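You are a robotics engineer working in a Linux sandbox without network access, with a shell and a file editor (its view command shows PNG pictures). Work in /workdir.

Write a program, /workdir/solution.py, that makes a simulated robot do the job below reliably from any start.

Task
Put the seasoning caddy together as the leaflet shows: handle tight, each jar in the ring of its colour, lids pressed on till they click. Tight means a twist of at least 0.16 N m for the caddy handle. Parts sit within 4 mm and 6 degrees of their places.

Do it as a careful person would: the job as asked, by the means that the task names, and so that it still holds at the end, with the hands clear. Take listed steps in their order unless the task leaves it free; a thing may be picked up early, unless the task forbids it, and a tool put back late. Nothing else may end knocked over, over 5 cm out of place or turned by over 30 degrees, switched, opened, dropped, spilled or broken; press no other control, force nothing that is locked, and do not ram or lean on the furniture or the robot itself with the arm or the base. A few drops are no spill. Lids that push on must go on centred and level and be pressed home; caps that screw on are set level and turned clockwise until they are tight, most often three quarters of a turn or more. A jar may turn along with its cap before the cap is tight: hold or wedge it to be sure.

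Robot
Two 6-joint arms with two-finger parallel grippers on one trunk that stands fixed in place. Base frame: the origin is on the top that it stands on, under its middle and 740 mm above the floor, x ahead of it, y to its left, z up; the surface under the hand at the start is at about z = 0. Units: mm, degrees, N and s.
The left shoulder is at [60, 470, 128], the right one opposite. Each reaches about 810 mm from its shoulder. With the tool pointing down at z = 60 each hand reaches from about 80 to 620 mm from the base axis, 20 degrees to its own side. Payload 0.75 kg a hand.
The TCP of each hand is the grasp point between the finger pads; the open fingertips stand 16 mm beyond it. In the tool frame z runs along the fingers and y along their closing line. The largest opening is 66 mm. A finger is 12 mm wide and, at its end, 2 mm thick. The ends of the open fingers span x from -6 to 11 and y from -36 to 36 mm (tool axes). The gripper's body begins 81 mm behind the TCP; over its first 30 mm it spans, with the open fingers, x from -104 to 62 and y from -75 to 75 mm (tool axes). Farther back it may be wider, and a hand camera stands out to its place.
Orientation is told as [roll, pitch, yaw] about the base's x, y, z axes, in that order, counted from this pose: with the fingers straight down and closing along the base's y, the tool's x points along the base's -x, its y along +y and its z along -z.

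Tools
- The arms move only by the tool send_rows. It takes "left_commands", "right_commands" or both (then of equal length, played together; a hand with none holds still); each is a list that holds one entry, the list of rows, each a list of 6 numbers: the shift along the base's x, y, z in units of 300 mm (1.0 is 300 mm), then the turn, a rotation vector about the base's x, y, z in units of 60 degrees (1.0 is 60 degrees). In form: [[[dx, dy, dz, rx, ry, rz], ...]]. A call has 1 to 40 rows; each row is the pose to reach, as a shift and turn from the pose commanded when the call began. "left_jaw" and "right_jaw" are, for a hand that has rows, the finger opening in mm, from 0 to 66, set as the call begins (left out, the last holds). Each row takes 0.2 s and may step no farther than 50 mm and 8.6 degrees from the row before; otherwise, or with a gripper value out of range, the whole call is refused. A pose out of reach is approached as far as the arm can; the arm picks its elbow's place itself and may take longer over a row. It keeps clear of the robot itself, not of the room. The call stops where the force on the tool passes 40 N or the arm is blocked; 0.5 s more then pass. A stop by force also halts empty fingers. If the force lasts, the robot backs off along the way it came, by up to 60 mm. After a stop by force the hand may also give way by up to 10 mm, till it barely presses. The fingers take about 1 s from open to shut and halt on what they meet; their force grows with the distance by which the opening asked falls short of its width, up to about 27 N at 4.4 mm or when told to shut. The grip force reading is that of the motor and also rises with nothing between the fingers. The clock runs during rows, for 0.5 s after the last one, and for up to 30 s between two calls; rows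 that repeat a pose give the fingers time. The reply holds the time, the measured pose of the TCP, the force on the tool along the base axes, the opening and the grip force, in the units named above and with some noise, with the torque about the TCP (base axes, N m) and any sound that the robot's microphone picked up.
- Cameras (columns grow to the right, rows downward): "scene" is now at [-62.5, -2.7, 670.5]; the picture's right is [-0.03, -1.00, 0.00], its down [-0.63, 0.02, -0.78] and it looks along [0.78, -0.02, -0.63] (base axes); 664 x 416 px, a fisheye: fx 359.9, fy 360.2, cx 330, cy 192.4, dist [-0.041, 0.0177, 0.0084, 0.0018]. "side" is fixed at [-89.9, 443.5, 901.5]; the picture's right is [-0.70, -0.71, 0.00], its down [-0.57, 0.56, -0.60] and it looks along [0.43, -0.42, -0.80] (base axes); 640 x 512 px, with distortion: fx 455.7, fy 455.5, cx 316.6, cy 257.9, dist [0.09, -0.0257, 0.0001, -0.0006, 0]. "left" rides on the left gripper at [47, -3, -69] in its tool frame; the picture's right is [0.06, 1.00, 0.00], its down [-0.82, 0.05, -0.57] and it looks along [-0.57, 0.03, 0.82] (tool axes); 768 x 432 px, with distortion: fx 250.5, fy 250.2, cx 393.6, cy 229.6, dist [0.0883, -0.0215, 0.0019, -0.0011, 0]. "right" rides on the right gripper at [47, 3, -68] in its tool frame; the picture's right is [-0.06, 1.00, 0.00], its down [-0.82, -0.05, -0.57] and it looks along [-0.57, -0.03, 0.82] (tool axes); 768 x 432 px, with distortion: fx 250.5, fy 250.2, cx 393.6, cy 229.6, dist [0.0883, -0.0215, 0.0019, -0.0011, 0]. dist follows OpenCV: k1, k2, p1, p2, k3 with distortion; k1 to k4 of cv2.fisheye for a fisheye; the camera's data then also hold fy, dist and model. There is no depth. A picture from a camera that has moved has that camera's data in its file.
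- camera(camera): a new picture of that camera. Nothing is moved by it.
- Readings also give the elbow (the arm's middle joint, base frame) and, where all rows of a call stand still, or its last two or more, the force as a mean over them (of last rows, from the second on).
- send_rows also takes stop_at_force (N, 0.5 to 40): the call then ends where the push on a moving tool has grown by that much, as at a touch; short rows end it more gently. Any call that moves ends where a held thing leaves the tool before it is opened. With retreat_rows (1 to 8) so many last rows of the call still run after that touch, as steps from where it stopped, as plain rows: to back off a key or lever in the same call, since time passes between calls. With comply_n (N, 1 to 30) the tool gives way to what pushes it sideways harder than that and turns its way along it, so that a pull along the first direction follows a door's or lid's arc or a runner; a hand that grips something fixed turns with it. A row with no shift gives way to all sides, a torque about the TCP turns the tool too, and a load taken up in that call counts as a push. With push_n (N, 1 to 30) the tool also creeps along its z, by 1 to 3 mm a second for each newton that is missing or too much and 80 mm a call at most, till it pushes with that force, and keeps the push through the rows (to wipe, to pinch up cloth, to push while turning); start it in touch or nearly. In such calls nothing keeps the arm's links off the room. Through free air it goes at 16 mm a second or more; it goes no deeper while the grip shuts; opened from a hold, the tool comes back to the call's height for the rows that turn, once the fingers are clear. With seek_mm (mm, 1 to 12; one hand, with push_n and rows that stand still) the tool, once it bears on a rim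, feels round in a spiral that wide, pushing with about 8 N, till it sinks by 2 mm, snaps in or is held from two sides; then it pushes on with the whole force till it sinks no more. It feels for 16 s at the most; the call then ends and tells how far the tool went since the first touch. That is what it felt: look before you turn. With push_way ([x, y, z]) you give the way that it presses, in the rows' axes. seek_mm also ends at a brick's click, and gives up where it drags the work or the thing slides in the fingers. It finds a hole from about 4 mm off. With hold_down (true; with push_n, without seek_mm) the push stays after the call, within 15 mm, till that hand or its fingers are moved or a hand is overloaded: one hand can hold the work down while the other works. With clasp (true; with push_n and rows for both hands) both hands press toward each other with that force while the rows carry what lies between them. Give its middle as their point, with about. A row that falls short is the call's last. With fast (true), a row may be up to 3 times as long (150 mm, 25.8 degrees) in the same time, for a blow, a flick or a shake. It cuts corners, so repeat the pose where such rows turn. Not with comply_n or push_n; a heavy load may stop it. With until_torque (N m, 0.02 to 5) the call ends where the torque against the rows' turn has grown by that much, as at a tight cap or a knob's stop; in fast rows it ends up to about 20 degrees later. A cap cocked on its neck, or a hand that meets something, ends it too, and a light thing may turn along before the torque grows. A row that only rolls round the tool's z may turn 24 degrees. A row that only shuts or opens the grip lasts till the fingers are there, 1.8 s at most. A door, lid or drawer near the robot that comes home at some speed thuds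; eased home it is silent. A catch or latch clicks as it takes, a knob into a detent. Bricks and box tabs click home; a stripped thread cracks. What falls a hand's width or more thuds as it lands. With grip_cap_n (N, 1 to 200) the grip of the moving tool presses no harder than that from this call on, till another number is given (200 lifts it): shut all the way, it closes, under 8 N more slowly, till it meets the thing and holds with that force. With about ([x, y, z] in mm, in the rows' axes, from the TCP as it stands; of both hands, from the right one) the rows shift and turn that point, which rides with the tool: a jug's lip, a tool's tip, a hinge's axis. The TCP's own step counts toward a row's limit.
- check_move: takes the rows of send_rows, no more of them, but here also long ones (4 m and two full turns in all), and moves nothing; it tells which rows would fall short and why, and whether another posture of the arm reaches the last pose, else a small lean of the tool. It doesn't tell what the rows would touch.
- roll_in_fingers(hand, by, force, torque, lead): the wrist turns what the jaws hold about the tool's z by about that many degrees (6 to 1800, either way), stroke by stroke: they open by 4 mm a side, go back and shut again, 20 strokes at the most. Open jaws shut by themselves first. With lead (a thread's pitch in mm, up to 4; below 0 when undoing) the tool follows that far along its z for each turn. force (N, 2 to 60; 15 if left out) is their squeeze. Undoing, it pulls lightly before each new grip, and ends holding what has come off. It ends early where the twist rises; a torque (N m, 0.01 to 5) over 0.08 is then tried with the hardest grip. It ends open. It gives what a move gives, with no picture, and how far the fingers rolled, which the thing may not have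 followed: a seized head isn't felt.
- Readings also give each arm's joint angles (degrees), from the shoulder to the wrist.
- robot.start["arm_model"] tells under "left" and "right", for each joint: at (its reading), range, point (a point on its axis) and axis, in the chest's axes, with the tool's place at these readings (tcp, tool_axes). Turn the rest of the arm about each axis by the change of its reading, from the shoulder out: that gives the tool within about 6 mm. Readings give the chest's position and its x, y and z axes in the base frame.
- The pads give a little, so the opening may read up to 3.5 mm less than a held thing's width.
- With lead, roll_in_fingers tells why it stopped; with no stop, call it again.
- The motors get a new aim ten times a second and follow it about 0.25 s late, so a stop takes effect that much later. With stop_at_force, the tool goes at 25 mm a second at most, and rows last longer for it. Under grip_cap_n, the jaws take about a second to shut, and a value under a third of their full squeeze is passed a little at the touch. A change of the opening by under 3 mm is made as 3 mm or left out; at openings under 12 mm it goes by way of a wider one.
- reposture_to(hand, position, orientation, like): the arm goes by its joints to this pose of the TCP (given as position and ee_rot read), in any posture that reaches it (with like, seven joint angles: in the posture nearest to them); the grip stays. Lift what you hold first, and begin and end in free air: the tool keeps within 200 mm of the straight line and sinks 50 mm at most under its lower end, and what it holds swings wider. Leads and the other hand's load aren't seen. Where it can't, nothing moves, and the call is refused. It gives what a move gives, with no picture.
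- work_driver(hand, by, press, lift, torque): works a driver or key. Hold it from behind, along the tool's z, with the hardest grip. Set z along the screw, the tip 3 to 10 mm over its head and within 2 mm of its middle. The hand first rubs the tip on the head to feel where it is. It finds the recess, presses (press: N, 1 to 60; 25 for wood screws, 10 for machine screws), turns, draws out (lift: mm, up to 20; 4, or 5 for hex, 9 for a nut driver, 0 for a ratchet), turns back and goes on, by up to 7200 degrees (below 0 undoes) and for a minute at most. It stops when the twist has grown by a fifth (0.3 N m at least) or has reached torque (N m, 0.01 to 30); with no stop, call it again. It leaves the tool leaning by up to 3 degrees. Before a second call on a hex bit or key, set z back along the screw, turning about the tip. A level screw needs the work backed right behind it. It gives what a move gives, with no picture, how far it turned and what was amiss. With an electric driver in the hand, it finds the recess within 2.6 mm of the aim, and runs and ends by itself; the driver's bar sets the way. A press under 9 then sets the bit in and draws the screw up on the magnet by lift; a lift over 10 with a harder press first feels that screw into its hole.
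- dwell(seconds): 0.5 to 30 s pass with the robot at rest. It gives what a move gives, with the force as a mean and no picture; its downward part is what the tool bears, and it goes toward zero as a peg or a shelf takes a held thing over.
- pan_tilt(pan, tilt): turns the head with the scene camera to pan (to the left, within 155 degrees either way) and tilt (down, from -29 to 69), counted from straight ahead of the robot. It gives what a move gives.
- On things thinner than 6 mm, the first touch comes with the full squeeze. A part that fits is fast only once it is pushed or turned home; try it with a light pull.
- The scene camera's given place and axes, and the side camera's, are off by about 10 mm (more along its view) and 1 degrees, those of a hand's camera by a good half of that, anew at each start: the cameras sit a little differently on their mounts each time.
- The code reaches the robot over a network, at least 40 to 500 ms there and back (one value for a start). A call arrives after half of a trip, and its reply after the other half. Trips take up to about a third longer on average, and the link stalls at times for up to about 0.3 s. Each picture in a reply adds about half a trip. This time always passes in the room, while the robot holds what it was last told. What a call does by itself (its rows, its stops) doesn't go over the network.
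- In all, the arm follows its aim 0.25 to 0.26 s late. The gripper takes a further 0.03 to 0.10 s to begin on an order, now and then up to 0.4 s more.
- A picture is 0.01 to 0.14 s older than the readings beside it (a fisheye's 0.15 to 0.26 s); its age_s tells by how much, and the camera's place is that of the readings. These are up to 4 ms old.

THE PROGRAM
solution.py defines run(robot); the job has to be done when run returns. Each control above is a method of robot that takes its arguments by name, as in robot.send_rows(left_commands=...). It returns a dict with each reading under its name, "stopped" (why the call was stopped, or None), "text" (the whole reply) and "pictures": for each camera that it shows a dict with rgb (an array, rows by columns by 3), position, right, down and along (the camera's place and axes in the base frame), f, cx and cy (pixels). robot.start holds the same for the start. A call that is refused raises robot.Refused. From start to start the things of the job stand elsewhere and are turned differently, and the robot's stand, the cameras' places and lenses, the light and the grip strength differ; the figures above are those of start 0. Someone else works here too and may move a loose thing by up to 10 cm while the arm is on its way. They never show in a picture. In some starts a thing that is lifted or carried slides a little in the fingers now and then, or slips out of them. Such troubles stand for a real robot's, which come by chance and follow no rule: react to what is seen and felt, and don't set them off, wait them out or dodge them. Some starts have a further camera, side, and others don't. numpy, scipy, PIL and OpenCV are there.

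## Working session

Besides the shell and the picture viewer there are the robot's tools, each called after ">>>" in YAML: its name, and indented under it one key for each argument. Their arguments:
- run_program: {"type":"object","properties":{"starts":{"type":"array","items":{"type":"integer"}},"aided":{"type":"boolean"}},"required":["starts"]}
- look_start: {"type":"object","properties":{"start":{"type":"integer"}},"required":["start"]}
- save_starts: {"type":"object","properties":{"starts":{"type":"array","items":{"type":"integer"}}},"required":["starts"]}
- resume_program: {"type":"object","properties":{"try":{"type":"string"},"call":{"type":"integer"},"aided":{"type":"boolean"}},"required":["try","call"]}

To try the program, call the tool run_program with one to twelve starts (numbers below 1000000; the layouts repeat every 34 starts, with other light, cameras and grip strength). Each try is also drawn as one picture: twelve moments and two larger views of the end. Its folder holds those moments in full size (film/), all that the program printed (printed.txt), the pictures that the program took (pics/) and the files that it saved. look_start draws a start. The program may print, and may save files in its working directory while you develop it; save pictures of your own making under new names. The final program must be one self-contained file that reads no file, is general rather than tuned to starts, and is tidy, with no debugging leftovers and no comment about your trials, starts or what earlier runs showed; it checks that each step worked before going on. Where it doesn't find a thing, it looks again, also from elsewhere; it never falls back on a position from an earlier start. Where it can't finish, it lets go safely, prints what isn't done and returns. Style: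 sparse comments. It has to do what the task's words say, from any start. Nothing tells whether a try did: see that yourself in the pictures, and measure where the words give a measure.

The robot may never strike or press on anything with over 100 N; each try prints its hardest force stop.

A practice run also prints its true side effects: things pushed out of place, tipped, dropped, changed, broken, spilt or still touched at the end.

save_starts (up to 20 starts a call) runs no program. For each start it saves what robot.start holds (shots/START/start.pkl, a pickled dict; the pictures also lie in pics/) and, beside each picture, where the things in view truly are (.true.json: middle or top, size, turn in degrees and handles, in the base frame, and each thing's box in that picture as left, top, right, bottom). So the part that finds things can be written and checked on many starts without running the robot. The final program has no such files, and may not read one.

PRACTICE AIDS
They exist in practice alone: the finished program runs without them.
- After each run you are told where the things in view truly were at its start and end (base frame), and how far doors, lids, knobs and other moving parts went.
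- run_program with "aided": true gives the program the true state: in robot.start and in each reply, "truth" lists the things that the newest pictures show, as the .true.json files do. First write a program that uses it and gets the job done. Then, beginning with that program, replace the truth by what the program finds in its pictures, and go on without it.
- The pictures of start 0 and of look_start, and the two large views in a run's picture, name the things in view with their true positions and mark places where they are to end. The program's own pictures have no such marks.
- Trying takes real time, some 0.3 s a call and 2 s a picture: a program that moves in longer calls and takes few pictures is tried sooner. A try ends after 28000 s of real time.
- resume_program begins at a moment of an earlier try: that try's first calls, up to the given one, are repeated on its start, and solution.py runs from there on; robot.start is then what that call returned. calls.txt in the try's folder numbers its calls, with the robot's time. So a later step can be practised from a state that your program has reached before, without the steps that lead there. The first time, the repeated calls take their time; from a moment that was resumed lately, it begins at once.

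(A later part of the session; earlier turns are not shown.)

```bash
cd /workdir && ls && wc -l src/*
```

```text
build.py
dev
final_031.py
mk.py
pics
runs
shots
solution.py
src
src_bak_023
src_bak_025
src_bak_026
src_bak_029
src_bak_036
start0
view
   124 src/a_geom.py
   216 src/b_arm.py
   222 src/c_view.py
   181 src/d_shapes.py
    81 src/e_rig.py
    62 src/f_room.py
   131 src/g_cell.py
   213 src/h_find.py
   262 src/i_scout.py
   346 src/j_hands.py
   186 src/k_job.py
  2024 total
```

```bash
cd /workdir && cat src/h_find*
```

```text
# ---------------------------------------------------------------- finding things in pictures

COLOURS = ("green", "orange", "red", "white")
RING_TINTS = np.array([(-0.32, 0.88), (0.34, 0.55), (0.8, 0.2), (0.02, 0.04)])
FILL_TINTS = np.array([(-0.13, 0.55), (0.3, 0.43), (0.63, 0.34), (0.02, 0.1)])


def lying(heading, z, dip=0.0):
    return pose(spin(2, heading) @ spin(1, 90 - dip), (0, 0, z))


def laid(kind, heading):
    """A round thing on its side, with its middle over the origin."""
    return lying(heading, *((12, 4) if kind is HANDLE else (kind.high[0], 0))) @ flat(*-kind.middle)


def rests(kind, spot, things):
    """The ways in which a loose thing may rest near a spot: on the table, on a board or across a board's edge."""
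    reach = 90 if kind is HANDLE else kind.high[0] + 14
    levels = np.unique(tops(things, spot + np.vstack([circle(r, 0, gap=8) for r in (reach / 2, reach)])[:, :3]))
    poses, low = [flat(0, 0, z) for z in levels], levels[0]
    if kind is SPACER:
        poses += [lying(a, z + 8) @ flat(0, 0, -13) for a in range(0, 180, 20) for z in levels]
    elif kind is HANDLE:
        slopes = [(z, 5) for z in levels] + [(low, 12), (low + 11, -4)] * (len(levels) > 1)
        poses += [lying(a, z + 8.5, dip) @ flat(0, 0, -7) for a in range(0, 360, 10) for z, dip in slopes]
    elif len(levels) > 1:
        poses += [pose(spin(2, a) @ spin(1, lean), (0, 0, low + z)) for a in range(0, 360, 45) for lean, z in ((13, 5), (24, 9))]
    return shifted(np.array(poses), spot * [1, 1, 0])


def patch(xs, ys, step):
    return np.array([(x, y, 0.0) for x in np.arange(xs[0], xs[1] + 1, step) for y in np.arange(ys[0], ys[1] + 1, step)])


def shows(view, points, size=14.0):
    """Whether a view shows these points with some room around, from near enough and from above."""
    C = view.pose
    eye, local = C[:3, 3] - points, carry(inverse(C), points)
    around = view.sees(view.pixels(local[..., None, :] + size * np.c_[SIDES, np.zeros(4)])).all(-1)
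    return around & (local[..., 2] > 40) & (eye[..., 2] > 0.45 * norm(eye)) & (norm(eye) < 480)


def watchers(views, point, things, count=3):
    """The views that show a point best, among those with a free line of sight."""
    eyes = [(view, view.pose[:3, 3] - point) for view in views if shows(view, point)]
    eyes.sort(key=lambda entry: norm(entry[1]) ** 2 / entry[1][2])
    free = (view for view, eye in eyes if gaps(things, point + unit(eye) * np.arange(14, 170, 7)[:, None], 5.0).min() > 0)
    return list(itertools.islice(free, count))


def mean_tint(views, points, manner=None):
    tints = np.concatenate([view.tint(points, manner) for view in views])
    tints = tints[~np.isnan(tints[:, 0])]
    return np.median(tints, 0) if len(tints) else np.zeros(2)


def match_colours(tints, known):
    """Which of the known tints each of these is, none of them twice."""
    return min(itertools.permutations(range(len(known)), len(tints)), key=lambda order: np.sum((known[list(order)] - tints) ** 2))


def fill_tint(M, views):
    return mean_tint(views, carry(M, np.vstack([circle(10, z)[:, :3] for z in (25, 40)])), "smooth")


def find_board(kind, poses, views, spots):
    """The score and pose of a large thing, looked for around each of these spots."""
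    def nearest(M):
        return sorted(views, key=lambda view: norm(view.pose[:3, 3] - carry(M, kind.middle)))[:4]

    tries = [shifted(np.array(poses), spot) for spot in spots]
    tries = sorted((search(kind.shape, M, nearest(M[0]), grid(40, 5), 2.5) for M in tries), key=lambda t: -t[0])
    score, M = max((search(kind.shape, [pose(spin(2, a) @ M[:3, :3], M[:3, 3]) for a in (-4, -2, 0, 2, 4)], nearest(M), grid(8, 2), 1.2)
                    for _, M in tries[:4]), key=lambda t: t[0])
    return score, Fit(kind.shape, M, nearest(M), [5, 5, 0.01, 0.01, 0.01, 3], (3, 2, 1.5)).pose


def examine(kind, poses, views, half=8, slack=3.0, guesses=1):
    """The score and pose of a loose thing that may be near one of these poses."""
    poses, level = np.array(poses), kind is not SPOON and np.abs(np.array(poses)[:, 2, 2]).min() > 0.996
    step = np.clip(min(norm(carry(poses[0], kind.skin) - view.pose[:3, 3]).min() for view in views) / 70, 0.8, 2)
    spread = slack * np.array([1, 1, 1, 2, 2, 2] if len(views) > 1 else [1, 1, 0.1, 0.7, 0.7, 2])
    if len(poses) > 30:
        M = search(kind.shape, poses[::5 if len(poses) > 40 else 1], views, grid(half, 4), 2.5)[1]
        poses = poses[poses[:, :3, 2] @ M[:3, 2] > 0.94]

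    def settled(M):
        if not level:
            fit = Fit(kind.shape, M, views, spread, (4, 3, 2, 1.5))
            M = fit.pose
        if kind is not SPOON and abs(M[2, 2]) > 0.996:
            M = pose(turn(swing(M[:3, 2], UP * M[2, 2])) @ M[:3, :3], M[:3, 3])
            fit = Fit(kind.shape, M, views, spread * [1, 1, 1, 0.01, 0.01, 1], (4, 3, 2, 1.5)[2 - 2 * level:])
        return fit

    M = max((settled(M) for _, M in peaks(kind.shape, poses, views, grid(half, step), 2.5, guesses)), key=lambda fit: fit.share).pose
    return likeness(kind, M, views), M


def leanings(step, most):
    """Turns that spread a thing's axis evenly, up to some lean."""
    return pose(np.array([spin(2, a) @ spin(1, lean) for lean in range(0, most + 1, step)
                          for a in np.linspace(0, 360, int(360 * np.sin(np.radians(lean)) / step) + 1, endpoint=False)]))


def tumbles(spot, views, things, count):
    """The best scores and poses of a jar at any lean near a spot."""
    poses, top = leanings(15, 105) @ flat(*-JAR.middle), tops(things, spot + grid(50, 25)).max()
    poses = shifted(poses, spot * [1, 1, 0] - carry(poses, JAR.skin)[..., 2:].min(1) * UP)
    return peaks(JAR.shape, poses, views, np.vstack([grid(25, 5) + z * UP for z in np.arange(0, top + 6, 5)]), 2.5, count)


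def examine_jar(M, views, things):
    """The score and pose of a jar that is near a pose, and may stand, lean on something or lie on its side."""
    spot, nods = carry(M, JAR.middle), flat(*JAR.middle) @ leanings(5, 10) @ flat(*-JAR.middle)
    guesses = [search(JAR.shape, guess @ nods, views, np.vstack([grid(4, 2) + z * UP for z in (-2, 0, 2)]), 2.5)[1]
               for _, guess in tumbles(spot, views, things, 8)]
    found = [examine(JAR, [guess], views, 2) for guess in [M] + guesses]
    found += [examine(JAR, [flat(*spot[:2], z)], views, 14) for z in (0, MAT_TOP, BOARD_TOP)]
    boards = [thing for thing in things if thing.kind in (MAT, RACK, BASE)]
    merits = [score + 0.03 * (lean_of(M) < 1) + 0.02 * min(gaps(boards, carry(M, JAR.skin)).min() + 1.5, 0) for score, M in found]
    return found[np.argmax(merits)]


def likeness(kind, M, views):
    """How much the views look like this thing at this pose, by its outline and its colour."""
    score = search(kind.shape, [M], views, np.zeros((1, 3)), 1.2)[0]
    if kind in (SPACER, HANDLE):
        tints = np.concatenate([view.tint(carry(M, circle(4, 10)[:, :3])) for view in views])
        score += 0.3 * np.mean(tints[:, 1] > 0.75) - 0.1
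    if kind is JAR:
        inside, around = ([np.log(sample(view.image(), view.project(carry(M, np.vstack(rings)[:, :3]))) + 8) for view in views]
                          for rings in ([circle(14, 45), circle(14, 20)], [circle(60, 25, gap=5)]))
        strangeness = np.mean([np.median(norm(a[:, None] - b).min(1)) for a, b in zip(inside, around)])
        score += 2 * min(strangeness, 0.12) - 0.1
    return score


def vacant(kind, M, things):
    """Whether a thing at this pose keeps out of the others. Rings and holes look like jars and lids, so these must be off the boards."""
    axis = carry(M, np.linspace(4, kind.high[2] - 4, 6)[:, None] * UP)
    over = [np.abs(carry(inverse(thing.pose), axis)[:, :2]).max(1).min() for thing in things if thing.kind in (PLATE, BASE)]
    others = [thing for thing in things if thing.kind not in (MAT, RACK)]
    return gaps(others, np.maximum(axis + UP, [-1e4, -1e4, 5])).min() > 4 and (kind not in (JAR, LID) or min(over) > 80)


def brass_spots(views, spots):
    """Those of the spots where some views show brass, the plainest first."""
    hits = []
    for view in views:
        points = spots + np.array([8, 16, 24])[:, None, None] * UP
        tint, eye = view.tint(points), view.pose[:3, 3] - spots
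        brass = np.clip(tint[..., 1] - 0.8, 0, 0.4) * (np.abs(tint[..., 0] - 0.35) < 0.45)
        valid = (eye[:, 2] > 0.45 * norm(eye)) & (norm(eye) < 450) & (carry(inverse(view.pose), spots)[:, 2] > 40)
        hits.append(np.where(valid[None], brass, np.nan))
    seen = np.sum(~np.isnan(hits), 0)
    strength, found = (np.nansum(hits, 0) / (seen + 1)).max(0), []
    while strength.max() > 0.03 and len(found) < 16:
        found.append(spots[strength.argmax()])
        strength[norm(spots - found[-1]) < 15] = 0
    return found


def hunt(kinds, views, xs, ys, things, least=0.36):
    """Loose things of these kinds within some bounds, the likeliest first. A kind is listed once for each that is wanted."""
    found, kinds, things, known = [], list(kinds), list(things), len(things)
    for kind in dict.fromkeys(kinds):
        if kind in (SPACER, HANDLE):
            spots = patch(xs, ys, 4)
            spots[:, 2] = np.maximum(tops(things, spots) - MAT_TOP, 0)
            spots = brass_spots(views, spots[gaps([thing for thing in things if thing.kind is not MAT], spots + 28 * UP, 3.0) > 2])
        else:
            near = [(spot, watchers(views, spot + 15 * UP + kind.middle, things)) for spot in patch(xs, ys, 44)]
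            tries = [search(kind.shape, [flat(*spot[:2], 5)], best, grid(24, 4), 2.5) for spot, best in near if best]
            spots = []
            for _, M in sorted(tries, key=lambda t: -t[0]):
                if len(spots) < 12 and all(norm(M[:2, 3] - spot[:2]) > 20 for spot in spots) and vacant(kind, M, things):
                    spots.append(M[:3, 3] * [1, 1, 0])
        for spot in spots:
            best = watchers(views, spot + (45 if kind is JAR else 22) * UP, things, 4)
            if best:
                found.append((*examine(kind, rests(kind, spot, things), best), kind, best))
    for score, M, kind, best in sorted(found, key=lambda t: -t[0]):
        if kind in kinds and score > least and vacant(kind, M, things):
            kinds.remove(kind)
            if kind is JAR and (score < 0.62 or lean_of(M) > 1):
                M = examine_jar(M, best, things)[1]
            things.append(Thing(kind, M))
            things[-1].tint = fill_tint(M, best)
            things[-1].score = score  #DBG
    return things[known:]


def stray_jars(views, xs, ys, things):
    """The jars, of the colours that these things lack, that may have tumbled or landed on something within some bounds."""
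    near = [(spot, watchers(views, spot + 45 * UP, [], 4)) for spot in patch(xs, ys, 50)]
    tries = [(*tumbles(spot, best, things, 1)[0], best) for spot, best in near if len(best) > 1]
    taken, found = [thing.middle for thing in things if thing.kind in (JAR, LID)], []
    for _, M, best in sorted(tries, key=lambda t: -t[0]):
        if len(found) < 6 and all(norm(carry(M, JAR.middle) - middle) > 35 for middle in taken):
            taken.append(carry(M, JAR.middle))
            found.append((*examine_jar(M, best, things), best))
    jars = {thing.colour: None for thing in things if thing.kind is JAR}
    for score, M, best in sorted(found, key=lambda t: -t[0]):
        colour = COLOURS[norm(FILL_TINTS - fill_tint(M, best)).argmin()]
        dbg('  stray', colour, score, carry(M, JAR.middle), lean_of(M), versus(JAR, M))  #DBG
        if score > 0.48 and colour not in jars:
            jars[colour] = Thing(JAR, M)
            jars[colour].colour = colour
    return [jar for jar in jars.values() if jar]
```

```bash
cd /workdir && cat src/i_scout.py
```

```text
class Scout(Cell):
    """Calibrates the arms, finds the things and keeps track of them."""

    LOOSE = [JAR] * 4 + [LID] * 4 + [SPACER] * 4 + [HANDLE] + [SPOON] * 4

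    def glance(self, pan, tilt):
        """Rough places of the plate, the base and the leaflet, from the head."""
        self.robot.pan_tilt(pan=pan, tilt=tilt)
        self.robot.dwell(seconds=0.5)
        head = View(self.robot.camera(camera="scene")["pictures"]["scene"])
        yaws = range(-45, 45, 6)
        score, plate = find_board(PLATE, [flat(0, 0, z, a) for a in yaws for z in (26, 46)], [head], patch((160, 480), (-480, 480), 80))
        spots = patch((160, 480), (-480, 480), 10)
        spots = spots[norm(spots[:, :2] - plate[:2, 3]) > 170]
        red = np.nan_to_num(head.tint(spots[:, None] + grid(80, 20) + BOARD_TOP * UP)[..., 0])
        spot = spots[np.minimum(red, np.percentile(red, 95)).mean(1).argmax()]
        base = find_board(BASE, [flat(0, 0, plate[2, 3] - 36, a) for a in yaws], [head], [spot])[1]
        leaflet = find_board(LEAFLET, [flat(0, 0, 0, a) @ LEAFLET_LEAN for a in (-4, 0, 4)], [head], patch((460, 540), (-320, 320), 80))[1]
        dbg('glance', score, plate[:3, 3], base[:3, 3], (leaflet @ inverse(LEAFLET_LEAN))[:3, 3])  #DBG
        if score < 0.35:
            raise Retry("the plate is not to be seen")
        self.plate = Thing(PLATE, flat(*plate[:2, 3], MAT_TOP + 26, yaw_of(plate)))
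        self.base = Thing(BASE, flat(*base[:2, 3], 0, yaw_of(base)))
        self.things = self.all_of(TRUNK, ARM_FOOT) + [self.plate, self.base]
        self.set_room(shifted(leaflet, [-20, 0, 0]), base[1, 3] + 25)

    def set_room(self, leaflet, middle):
        """Places the leaflet, and the walls about the table's middle."""
        self.things = [thing for thing in self.things if thing.kind not in (LEAFLET, WALLS)]
        self.things += [Thing(LEAFLET, leaflet), Thing(WALLS, flat((leaflet @ inverse(LEAFLET_LEAN))[0, 3], middle))]
        self.table = (80, 620), (middle - 620, middle + 600)

    def sight(self, view, thing, wide=False):
        """Enters a view of the plate or the base into the calibration."""
        M = self.rig.place_of(thing.mark)
        points = carry(M, 80 * np.c_[np.r_[CORNERS, SIDES], np.zeros(8)])
        view.unmask()
        self.rig.forget(view, thing.mark)
        local = carry(inverse(view.pose), points)
        if view.sees(view.pixels(local)).sum() < 3 or local[:, 2].min() < 50 or norm(local).mean() > 420:
            return False
        if wide:
            turns = [M @ flat(0, 0, z, a) for a in range(-12, 13, 4) for z in (-12, 0, 12)]
            M = search(thing.kind.shape, turns, [view], grid(66, 3), 2.5)[1]
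        fit = Fit(thing.kind.shape, M, [view], [20, 20, 20, 5, 5, 5], (9, 7, 5, 3, 2, 1.5) if wide else (4, 3, 2, 1.5))
        if wide: dbg('sight', view.arm.side, thing.name, fit.share, fit.count)  #DBG
        if fit.share > (0.65 if thing is self.plate else 0.5):
            self.rig.add(view, thing.mark, fit)
            return True
        return False

    def refit(self, views):
        for _ in range(2):
            for view, thing in itertools.product(views, (self.plate, self.base)):
                self.sight(view, thing)
            self.rig.solve()
        for thing in (self.plate, self.base):
            thing.pose = self.rig.place_of(thing.mark)
        dbg('refit', np.sort(self.rig.strain)[::-1].round(), self.arms[0].errors, self.arms[1].errors)  #DBG

    def calibrate(self):
        """Each hand looks at the plate and at the base with its wrist turned in many ways."""
        self.rig, views = Rig(self.arms), []
        for thing in (self.plate, self.base):
            thing.mark = self.rig.mark(thing.pose)
        for arm in sorted(self.arms, key=lambda arm: norm(arm.shoulder - self.plate.pose[:3, 3])):
            good = 0
            for thing, count in zip(sorted((self.plate, self.base), key=lambda thing: norm(arm.shoulder - thing.pose[:3, 3])), (5, 2)):
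                middle = self.rig.place_of(thing.mark)[:3, 3]
                T = np.concatenate([self.vantages(arm, middle, distance, (-30, -10, 10, 28)) for distance in (250, 300)])
                for goal in spread_out(arm, T, count):
                    self.travel(arm, goal, 66)
                    views.append(self.shoot(arm))
                    if self.sight(views[-1], thing, wide=True):
                        self.rig.solve()
                        good += 1
            if good < 3:
                raise Retry("too few good views to calibrate the " + arm.side + " hand")
        self.refit(views)
        if np.median(self.rig.strain) > 30:
            raise Retry("the views of the plate and the base don't agree")
        return views

    def survey(self, nudge=0.0):
        """Pictures of the whole table."""
        views = []
        for arm in sorted(self.arms, key=lambda arm: arm.parked):
            for row, out in enumerate((40, 250, 460)):
                for x in (170, 330, 490)[::(-1) ** row]:
                    target = np.array([x, self.base.pose[1, 3] + np.sign(arm.shoulder[1]) * (out + nudge), 0])
                    views += self.look(target, 270, (nudge, nudge), [arm])
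        return views

    def fill_in(self, views):
        """Adds views of the places that fewer than two of these show."""
        spots, views = patch(*self.table, 30) + 30 * UP, list(views)
        spots = spots[(gaps(self.all_of(WALLS, LEAFLET, ARM_FOOT, TRUNK), spots) > 15) & (tops(self.things, spots) <= MAT_TOP) & (spots[:, 0] < 570)]
        for _ in range(8):
            spots = spots[np.sum([shows(view, spots) for view in views], 0) < 2]
            crowd = norm(spots[:, None] - spots) < 90
            if not len(spots) or crowd.sum(1).max() < 3:
                break
            crowd = crowd[crowd.sum(1).argmax()]
            new = self.look(spots[crowd].mean(0) * [1, 1, 0], 290, 60 * SIDES[len(views) % 4])
            dbg('fill in', len(spots), spots[crowd].mean(0), len(new))  #DBG
            views, spots = views + new, spots if new and shows(new[0], spots[crowd]).any() else spots[~crowd]
        return views

    def take_stock(self):
        """Finds everything that the job needs."""
        for arm in self.arms[::-1]:
            self.park(arm)
        for pan, tilt in ((0, 58), (12, 50), (-12, 50)):
            try:
                self.glance(pan, tilt)
                views = self.calibrate()
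                break
            except Retry as why:
                dbg('RETRY', why)  #DBG
                for arm in self.arms:
                    arm.errors = np.zeros(18)
                    self.park(arm)
        else:
            raise GiveUp("the plate and the base were not found")
        self.floor = 135.0
        views += self.survey()
        self.refit(views)
        self.find_fixtures(views)
        self.read_plate(views)
        self.find_missing(self.fill_in(views))
        self.find_all(*self.LOOSE)
        self.floor = 85.0

    def find_fixtures(self, views):
        turns = [flat(0, 0, 0, a) for a in range(-12, 13, 4)]
        mat = find_board(MAT, turns, views, grid(80, 80) + self.plate.pose[:3, 3] * [1, 1, 0])[1]
        spots = [spot for spot in patch((360, 520), (-560, 480), 80) if norm(spot - mat[:3, 3]) > 280]
        score, rack = find_board(RACK, turns, views, spots)
        if score < 0.3:
            raise GiveUp("the spoons' rack was not found")
        leaflet = find_board(LEAFLET, [self.all_of(LEAFLET)[0].pose], views, [np.array([20, 0, 0])])[1]
        self.set_room(leaflet, rack[1, 3] + 285)
        self.rack = Thing(RACK, rack)
        self.things += [Thing(MAT, mat), self.rack]

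    def read_plate(self, views):
        """Turns the plate's frame so that the orange ring has its place in the leaflet, and notes the rings' colours."""
        best = watchers(views, self.plate.pose[:3, 3], [], 6)
        tints = [mean_tint(best, carry(self.plate.pose, circle(30.5, 0, *ring)[:, :3])) for ring in RINGS]
        colours = [COLOURS[i] for i in match_colours(np.array(tints), RING_TINTS)]
        quarters = colours.index("orange") - 1
        self.plate.pose = self.plate.pose @ flat(0, 0, 0, 90 * quarters)
        self.rings = dict(zip(np.roll(colours, -quarters), RINGS))
        self.base.pose = self.base.pose @ flat(0, 0, 0, -90 * round((yaw_of(self.base.pose) + 90) / 90))
        dbg('plate', yaw_of(self.plate.pose), 'base', yaw_of(self.base.pose), list(map(str, self.rings)))  #DBG

    def missing(self):
        kinds = list(self.LOOSE)
        for thing in self.all_of(*kinds):
            kinds.remove(thing.kind)
        return kinds

    def occupant(self, kind, seat):
        """The thing of this kind that stands on a seat, well or badly."""
        return next((thing for thing in self.all_of(kind) if norm(thing.middle - carry(seat.pose, kind.middle)) < 20), None)

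    def look_on(self, seat, kind, views):
        """The thing of this kind that these views show on a seat, if any."""
        best = watchers(views, carry(seat.pose, (kind.high[2] - 2) * UP), self.things, 5)
        if best:
            score, M = examine(kind, [seat.pose], best, 4)
            if kind is SPOON:
                turned = examine(kind, seat.pose @ pose(spin(2, np.arange(15, 360, 15))), best, 4, guesses=3)
                score, M = turned if turned[0] > score + 0.06 else (score, M)
            elif kind is JAR:
                score, M = examine_jar(M, best, self.things)
            dbg('seated', kind.name, score, apart(M, seat.pose), versus(kind, M))  #DBG
            if score > (0.24 if kind is SPOON else 0.4):
                return M

    def find_missing(self, views, bounds=None):
        """Enters the loose things that these views show and that aren't known yet."""
        for seat in [Seat(self.rack, flat(*hole, MAT_TOP, 180)) for hole in RACK_HOLES]:
            M = self.look_on(seat, SPOON, views) if SPOON in self.missing() and not self.occupant(SPOON, seat) else None
            if M is not None:
                self.things.append(Thing(SPOON, M))
                self.things[-1].seat = seat
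        bounds, skipped = bounds or self.table, (SPOON, JAR) if self.all_of(JAR) else (SPOON,)
        found = hunt([kind for kind in self.missing() if kind not in skipped], views, *bounds, self.things)
        jars = [thing for thing in found if thing.kind is JAR]
        for jar, i in zip(jars, match_colours(np.array([jar.tint for jar in jars]).reshape(-1, 2), FILL_TINTS)):
            jar.colour = COLOURS[i]
        for thing in found: dbg('found', thing.name, getattr(thing, 'colour', ''), thing.score, thing.middle, lean_of(thing.pose))  #DBG
        self.things += found
        if JAR in self.missing():
            self.things += stray_jars(views, *bounds, self.things)

    def look_about(self, middle):
        return [view for aside in ((-90, 0), (50, 90), (50, -90)) for view in self.look(middle * [1, 1, 0], 280, aside)]

    def find_near(self, middle, views):
        self.find_missing(views, [np.clip([at - 150, at + 150], *ends) for at, ends in zip(middle, self.table)])

    def find_again(self, thing):
        """Looks for a thing that isn't where it was thought to be: on its seat, then near that place."""
        views = self.look_about(thing.middle)
        self.things.remove(thing)
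        if thing.done:
            thing.done, thing.seat.thing = False, None
        M = self.look_on(thing.seat, thing.kind, views) if thing.seat and thing.seat.on else None
        if M is None:
            return self.find_near(thing.middle, views)
        thing.pose = M
        self.things.append(thing)

    def find_all(self, *kinds):
        if SPOON in kinds and SPOON in self.missing():
            self.find_near(self.rack.pose[:3, 3], self.look_about(self.rack.pose[:3, 3]))
        for nudge in (50, -50):
            if set(kinds) & set(self.missing()):
                self.find_missing(self.fill_in(self.survey(nudge)))

    def move_caddy(self, M):
        """Notes a new pose of the base; what is built on it goes along."""
        change = levelled(M @ inverse(self.base.pose))
        for thing in self.things:
            if thing.done or thing is self.base:
                thing.pose = change @ thing.pose

    def caddy(self):
        """The board that shows best where the caddy is, and its look."""
        shown, loads = self.plate if self.plate.done else self.base, [arm.load for arm in self.arms]
        things = [thing for thing in self.all_of(*self.LOOSE) if thing not in loads and norm(thing.middle - shown.pose[:3, 3]) < 200]
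        return shown, Pile(shown, LABELS * self.plate.done, things)

    def find_large(self, thing):
        """Looks anew for the loose plate or for the caddy."""
        loose = thing is self.plate and not thing.done
        shown, shape = (thing, PLATE.shape) if loose else self.caddy()
        views = self.look_about(shown.pose[:3, 3])
        turns = [shown.pose @ flat(0, 0, 0, a) for a in range(-42, 45, 6)]
        score, M = find_board(Kind(shown.name, shape, shown.kind.solids), turns, views, grid(80, 80))
        dbg('find_large', shown.name, score, apart(M, shown.pose))  #DBG
        if score < 0.4:
            raise Retry("the " + shown.name + " is not to be seen", thing)
        if loose:
            shown.pose = M
        else:
            self.move_caddy(M @ inverse(shown.pose) @ self.base.pose)


def spread_out(arm, T, count):
    """Some of these poses that differ most at the wrist, in the order of its roll."""
    if not len(T):
        return T
    q = arm.joints(T)[:, 3:] * [1, 1, 0.25]
    picks = [np.argmax(norm(q - q.mean(0)))]
    while len(picks) < min(count, len(T)):
        picks.append(np.argmax(norm(q[:, None] - q[picks]).min(1)))
    return T[sorted(picks, key=lambda i: -q[i, 2] * np.sign(arm.q[5]))]
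```

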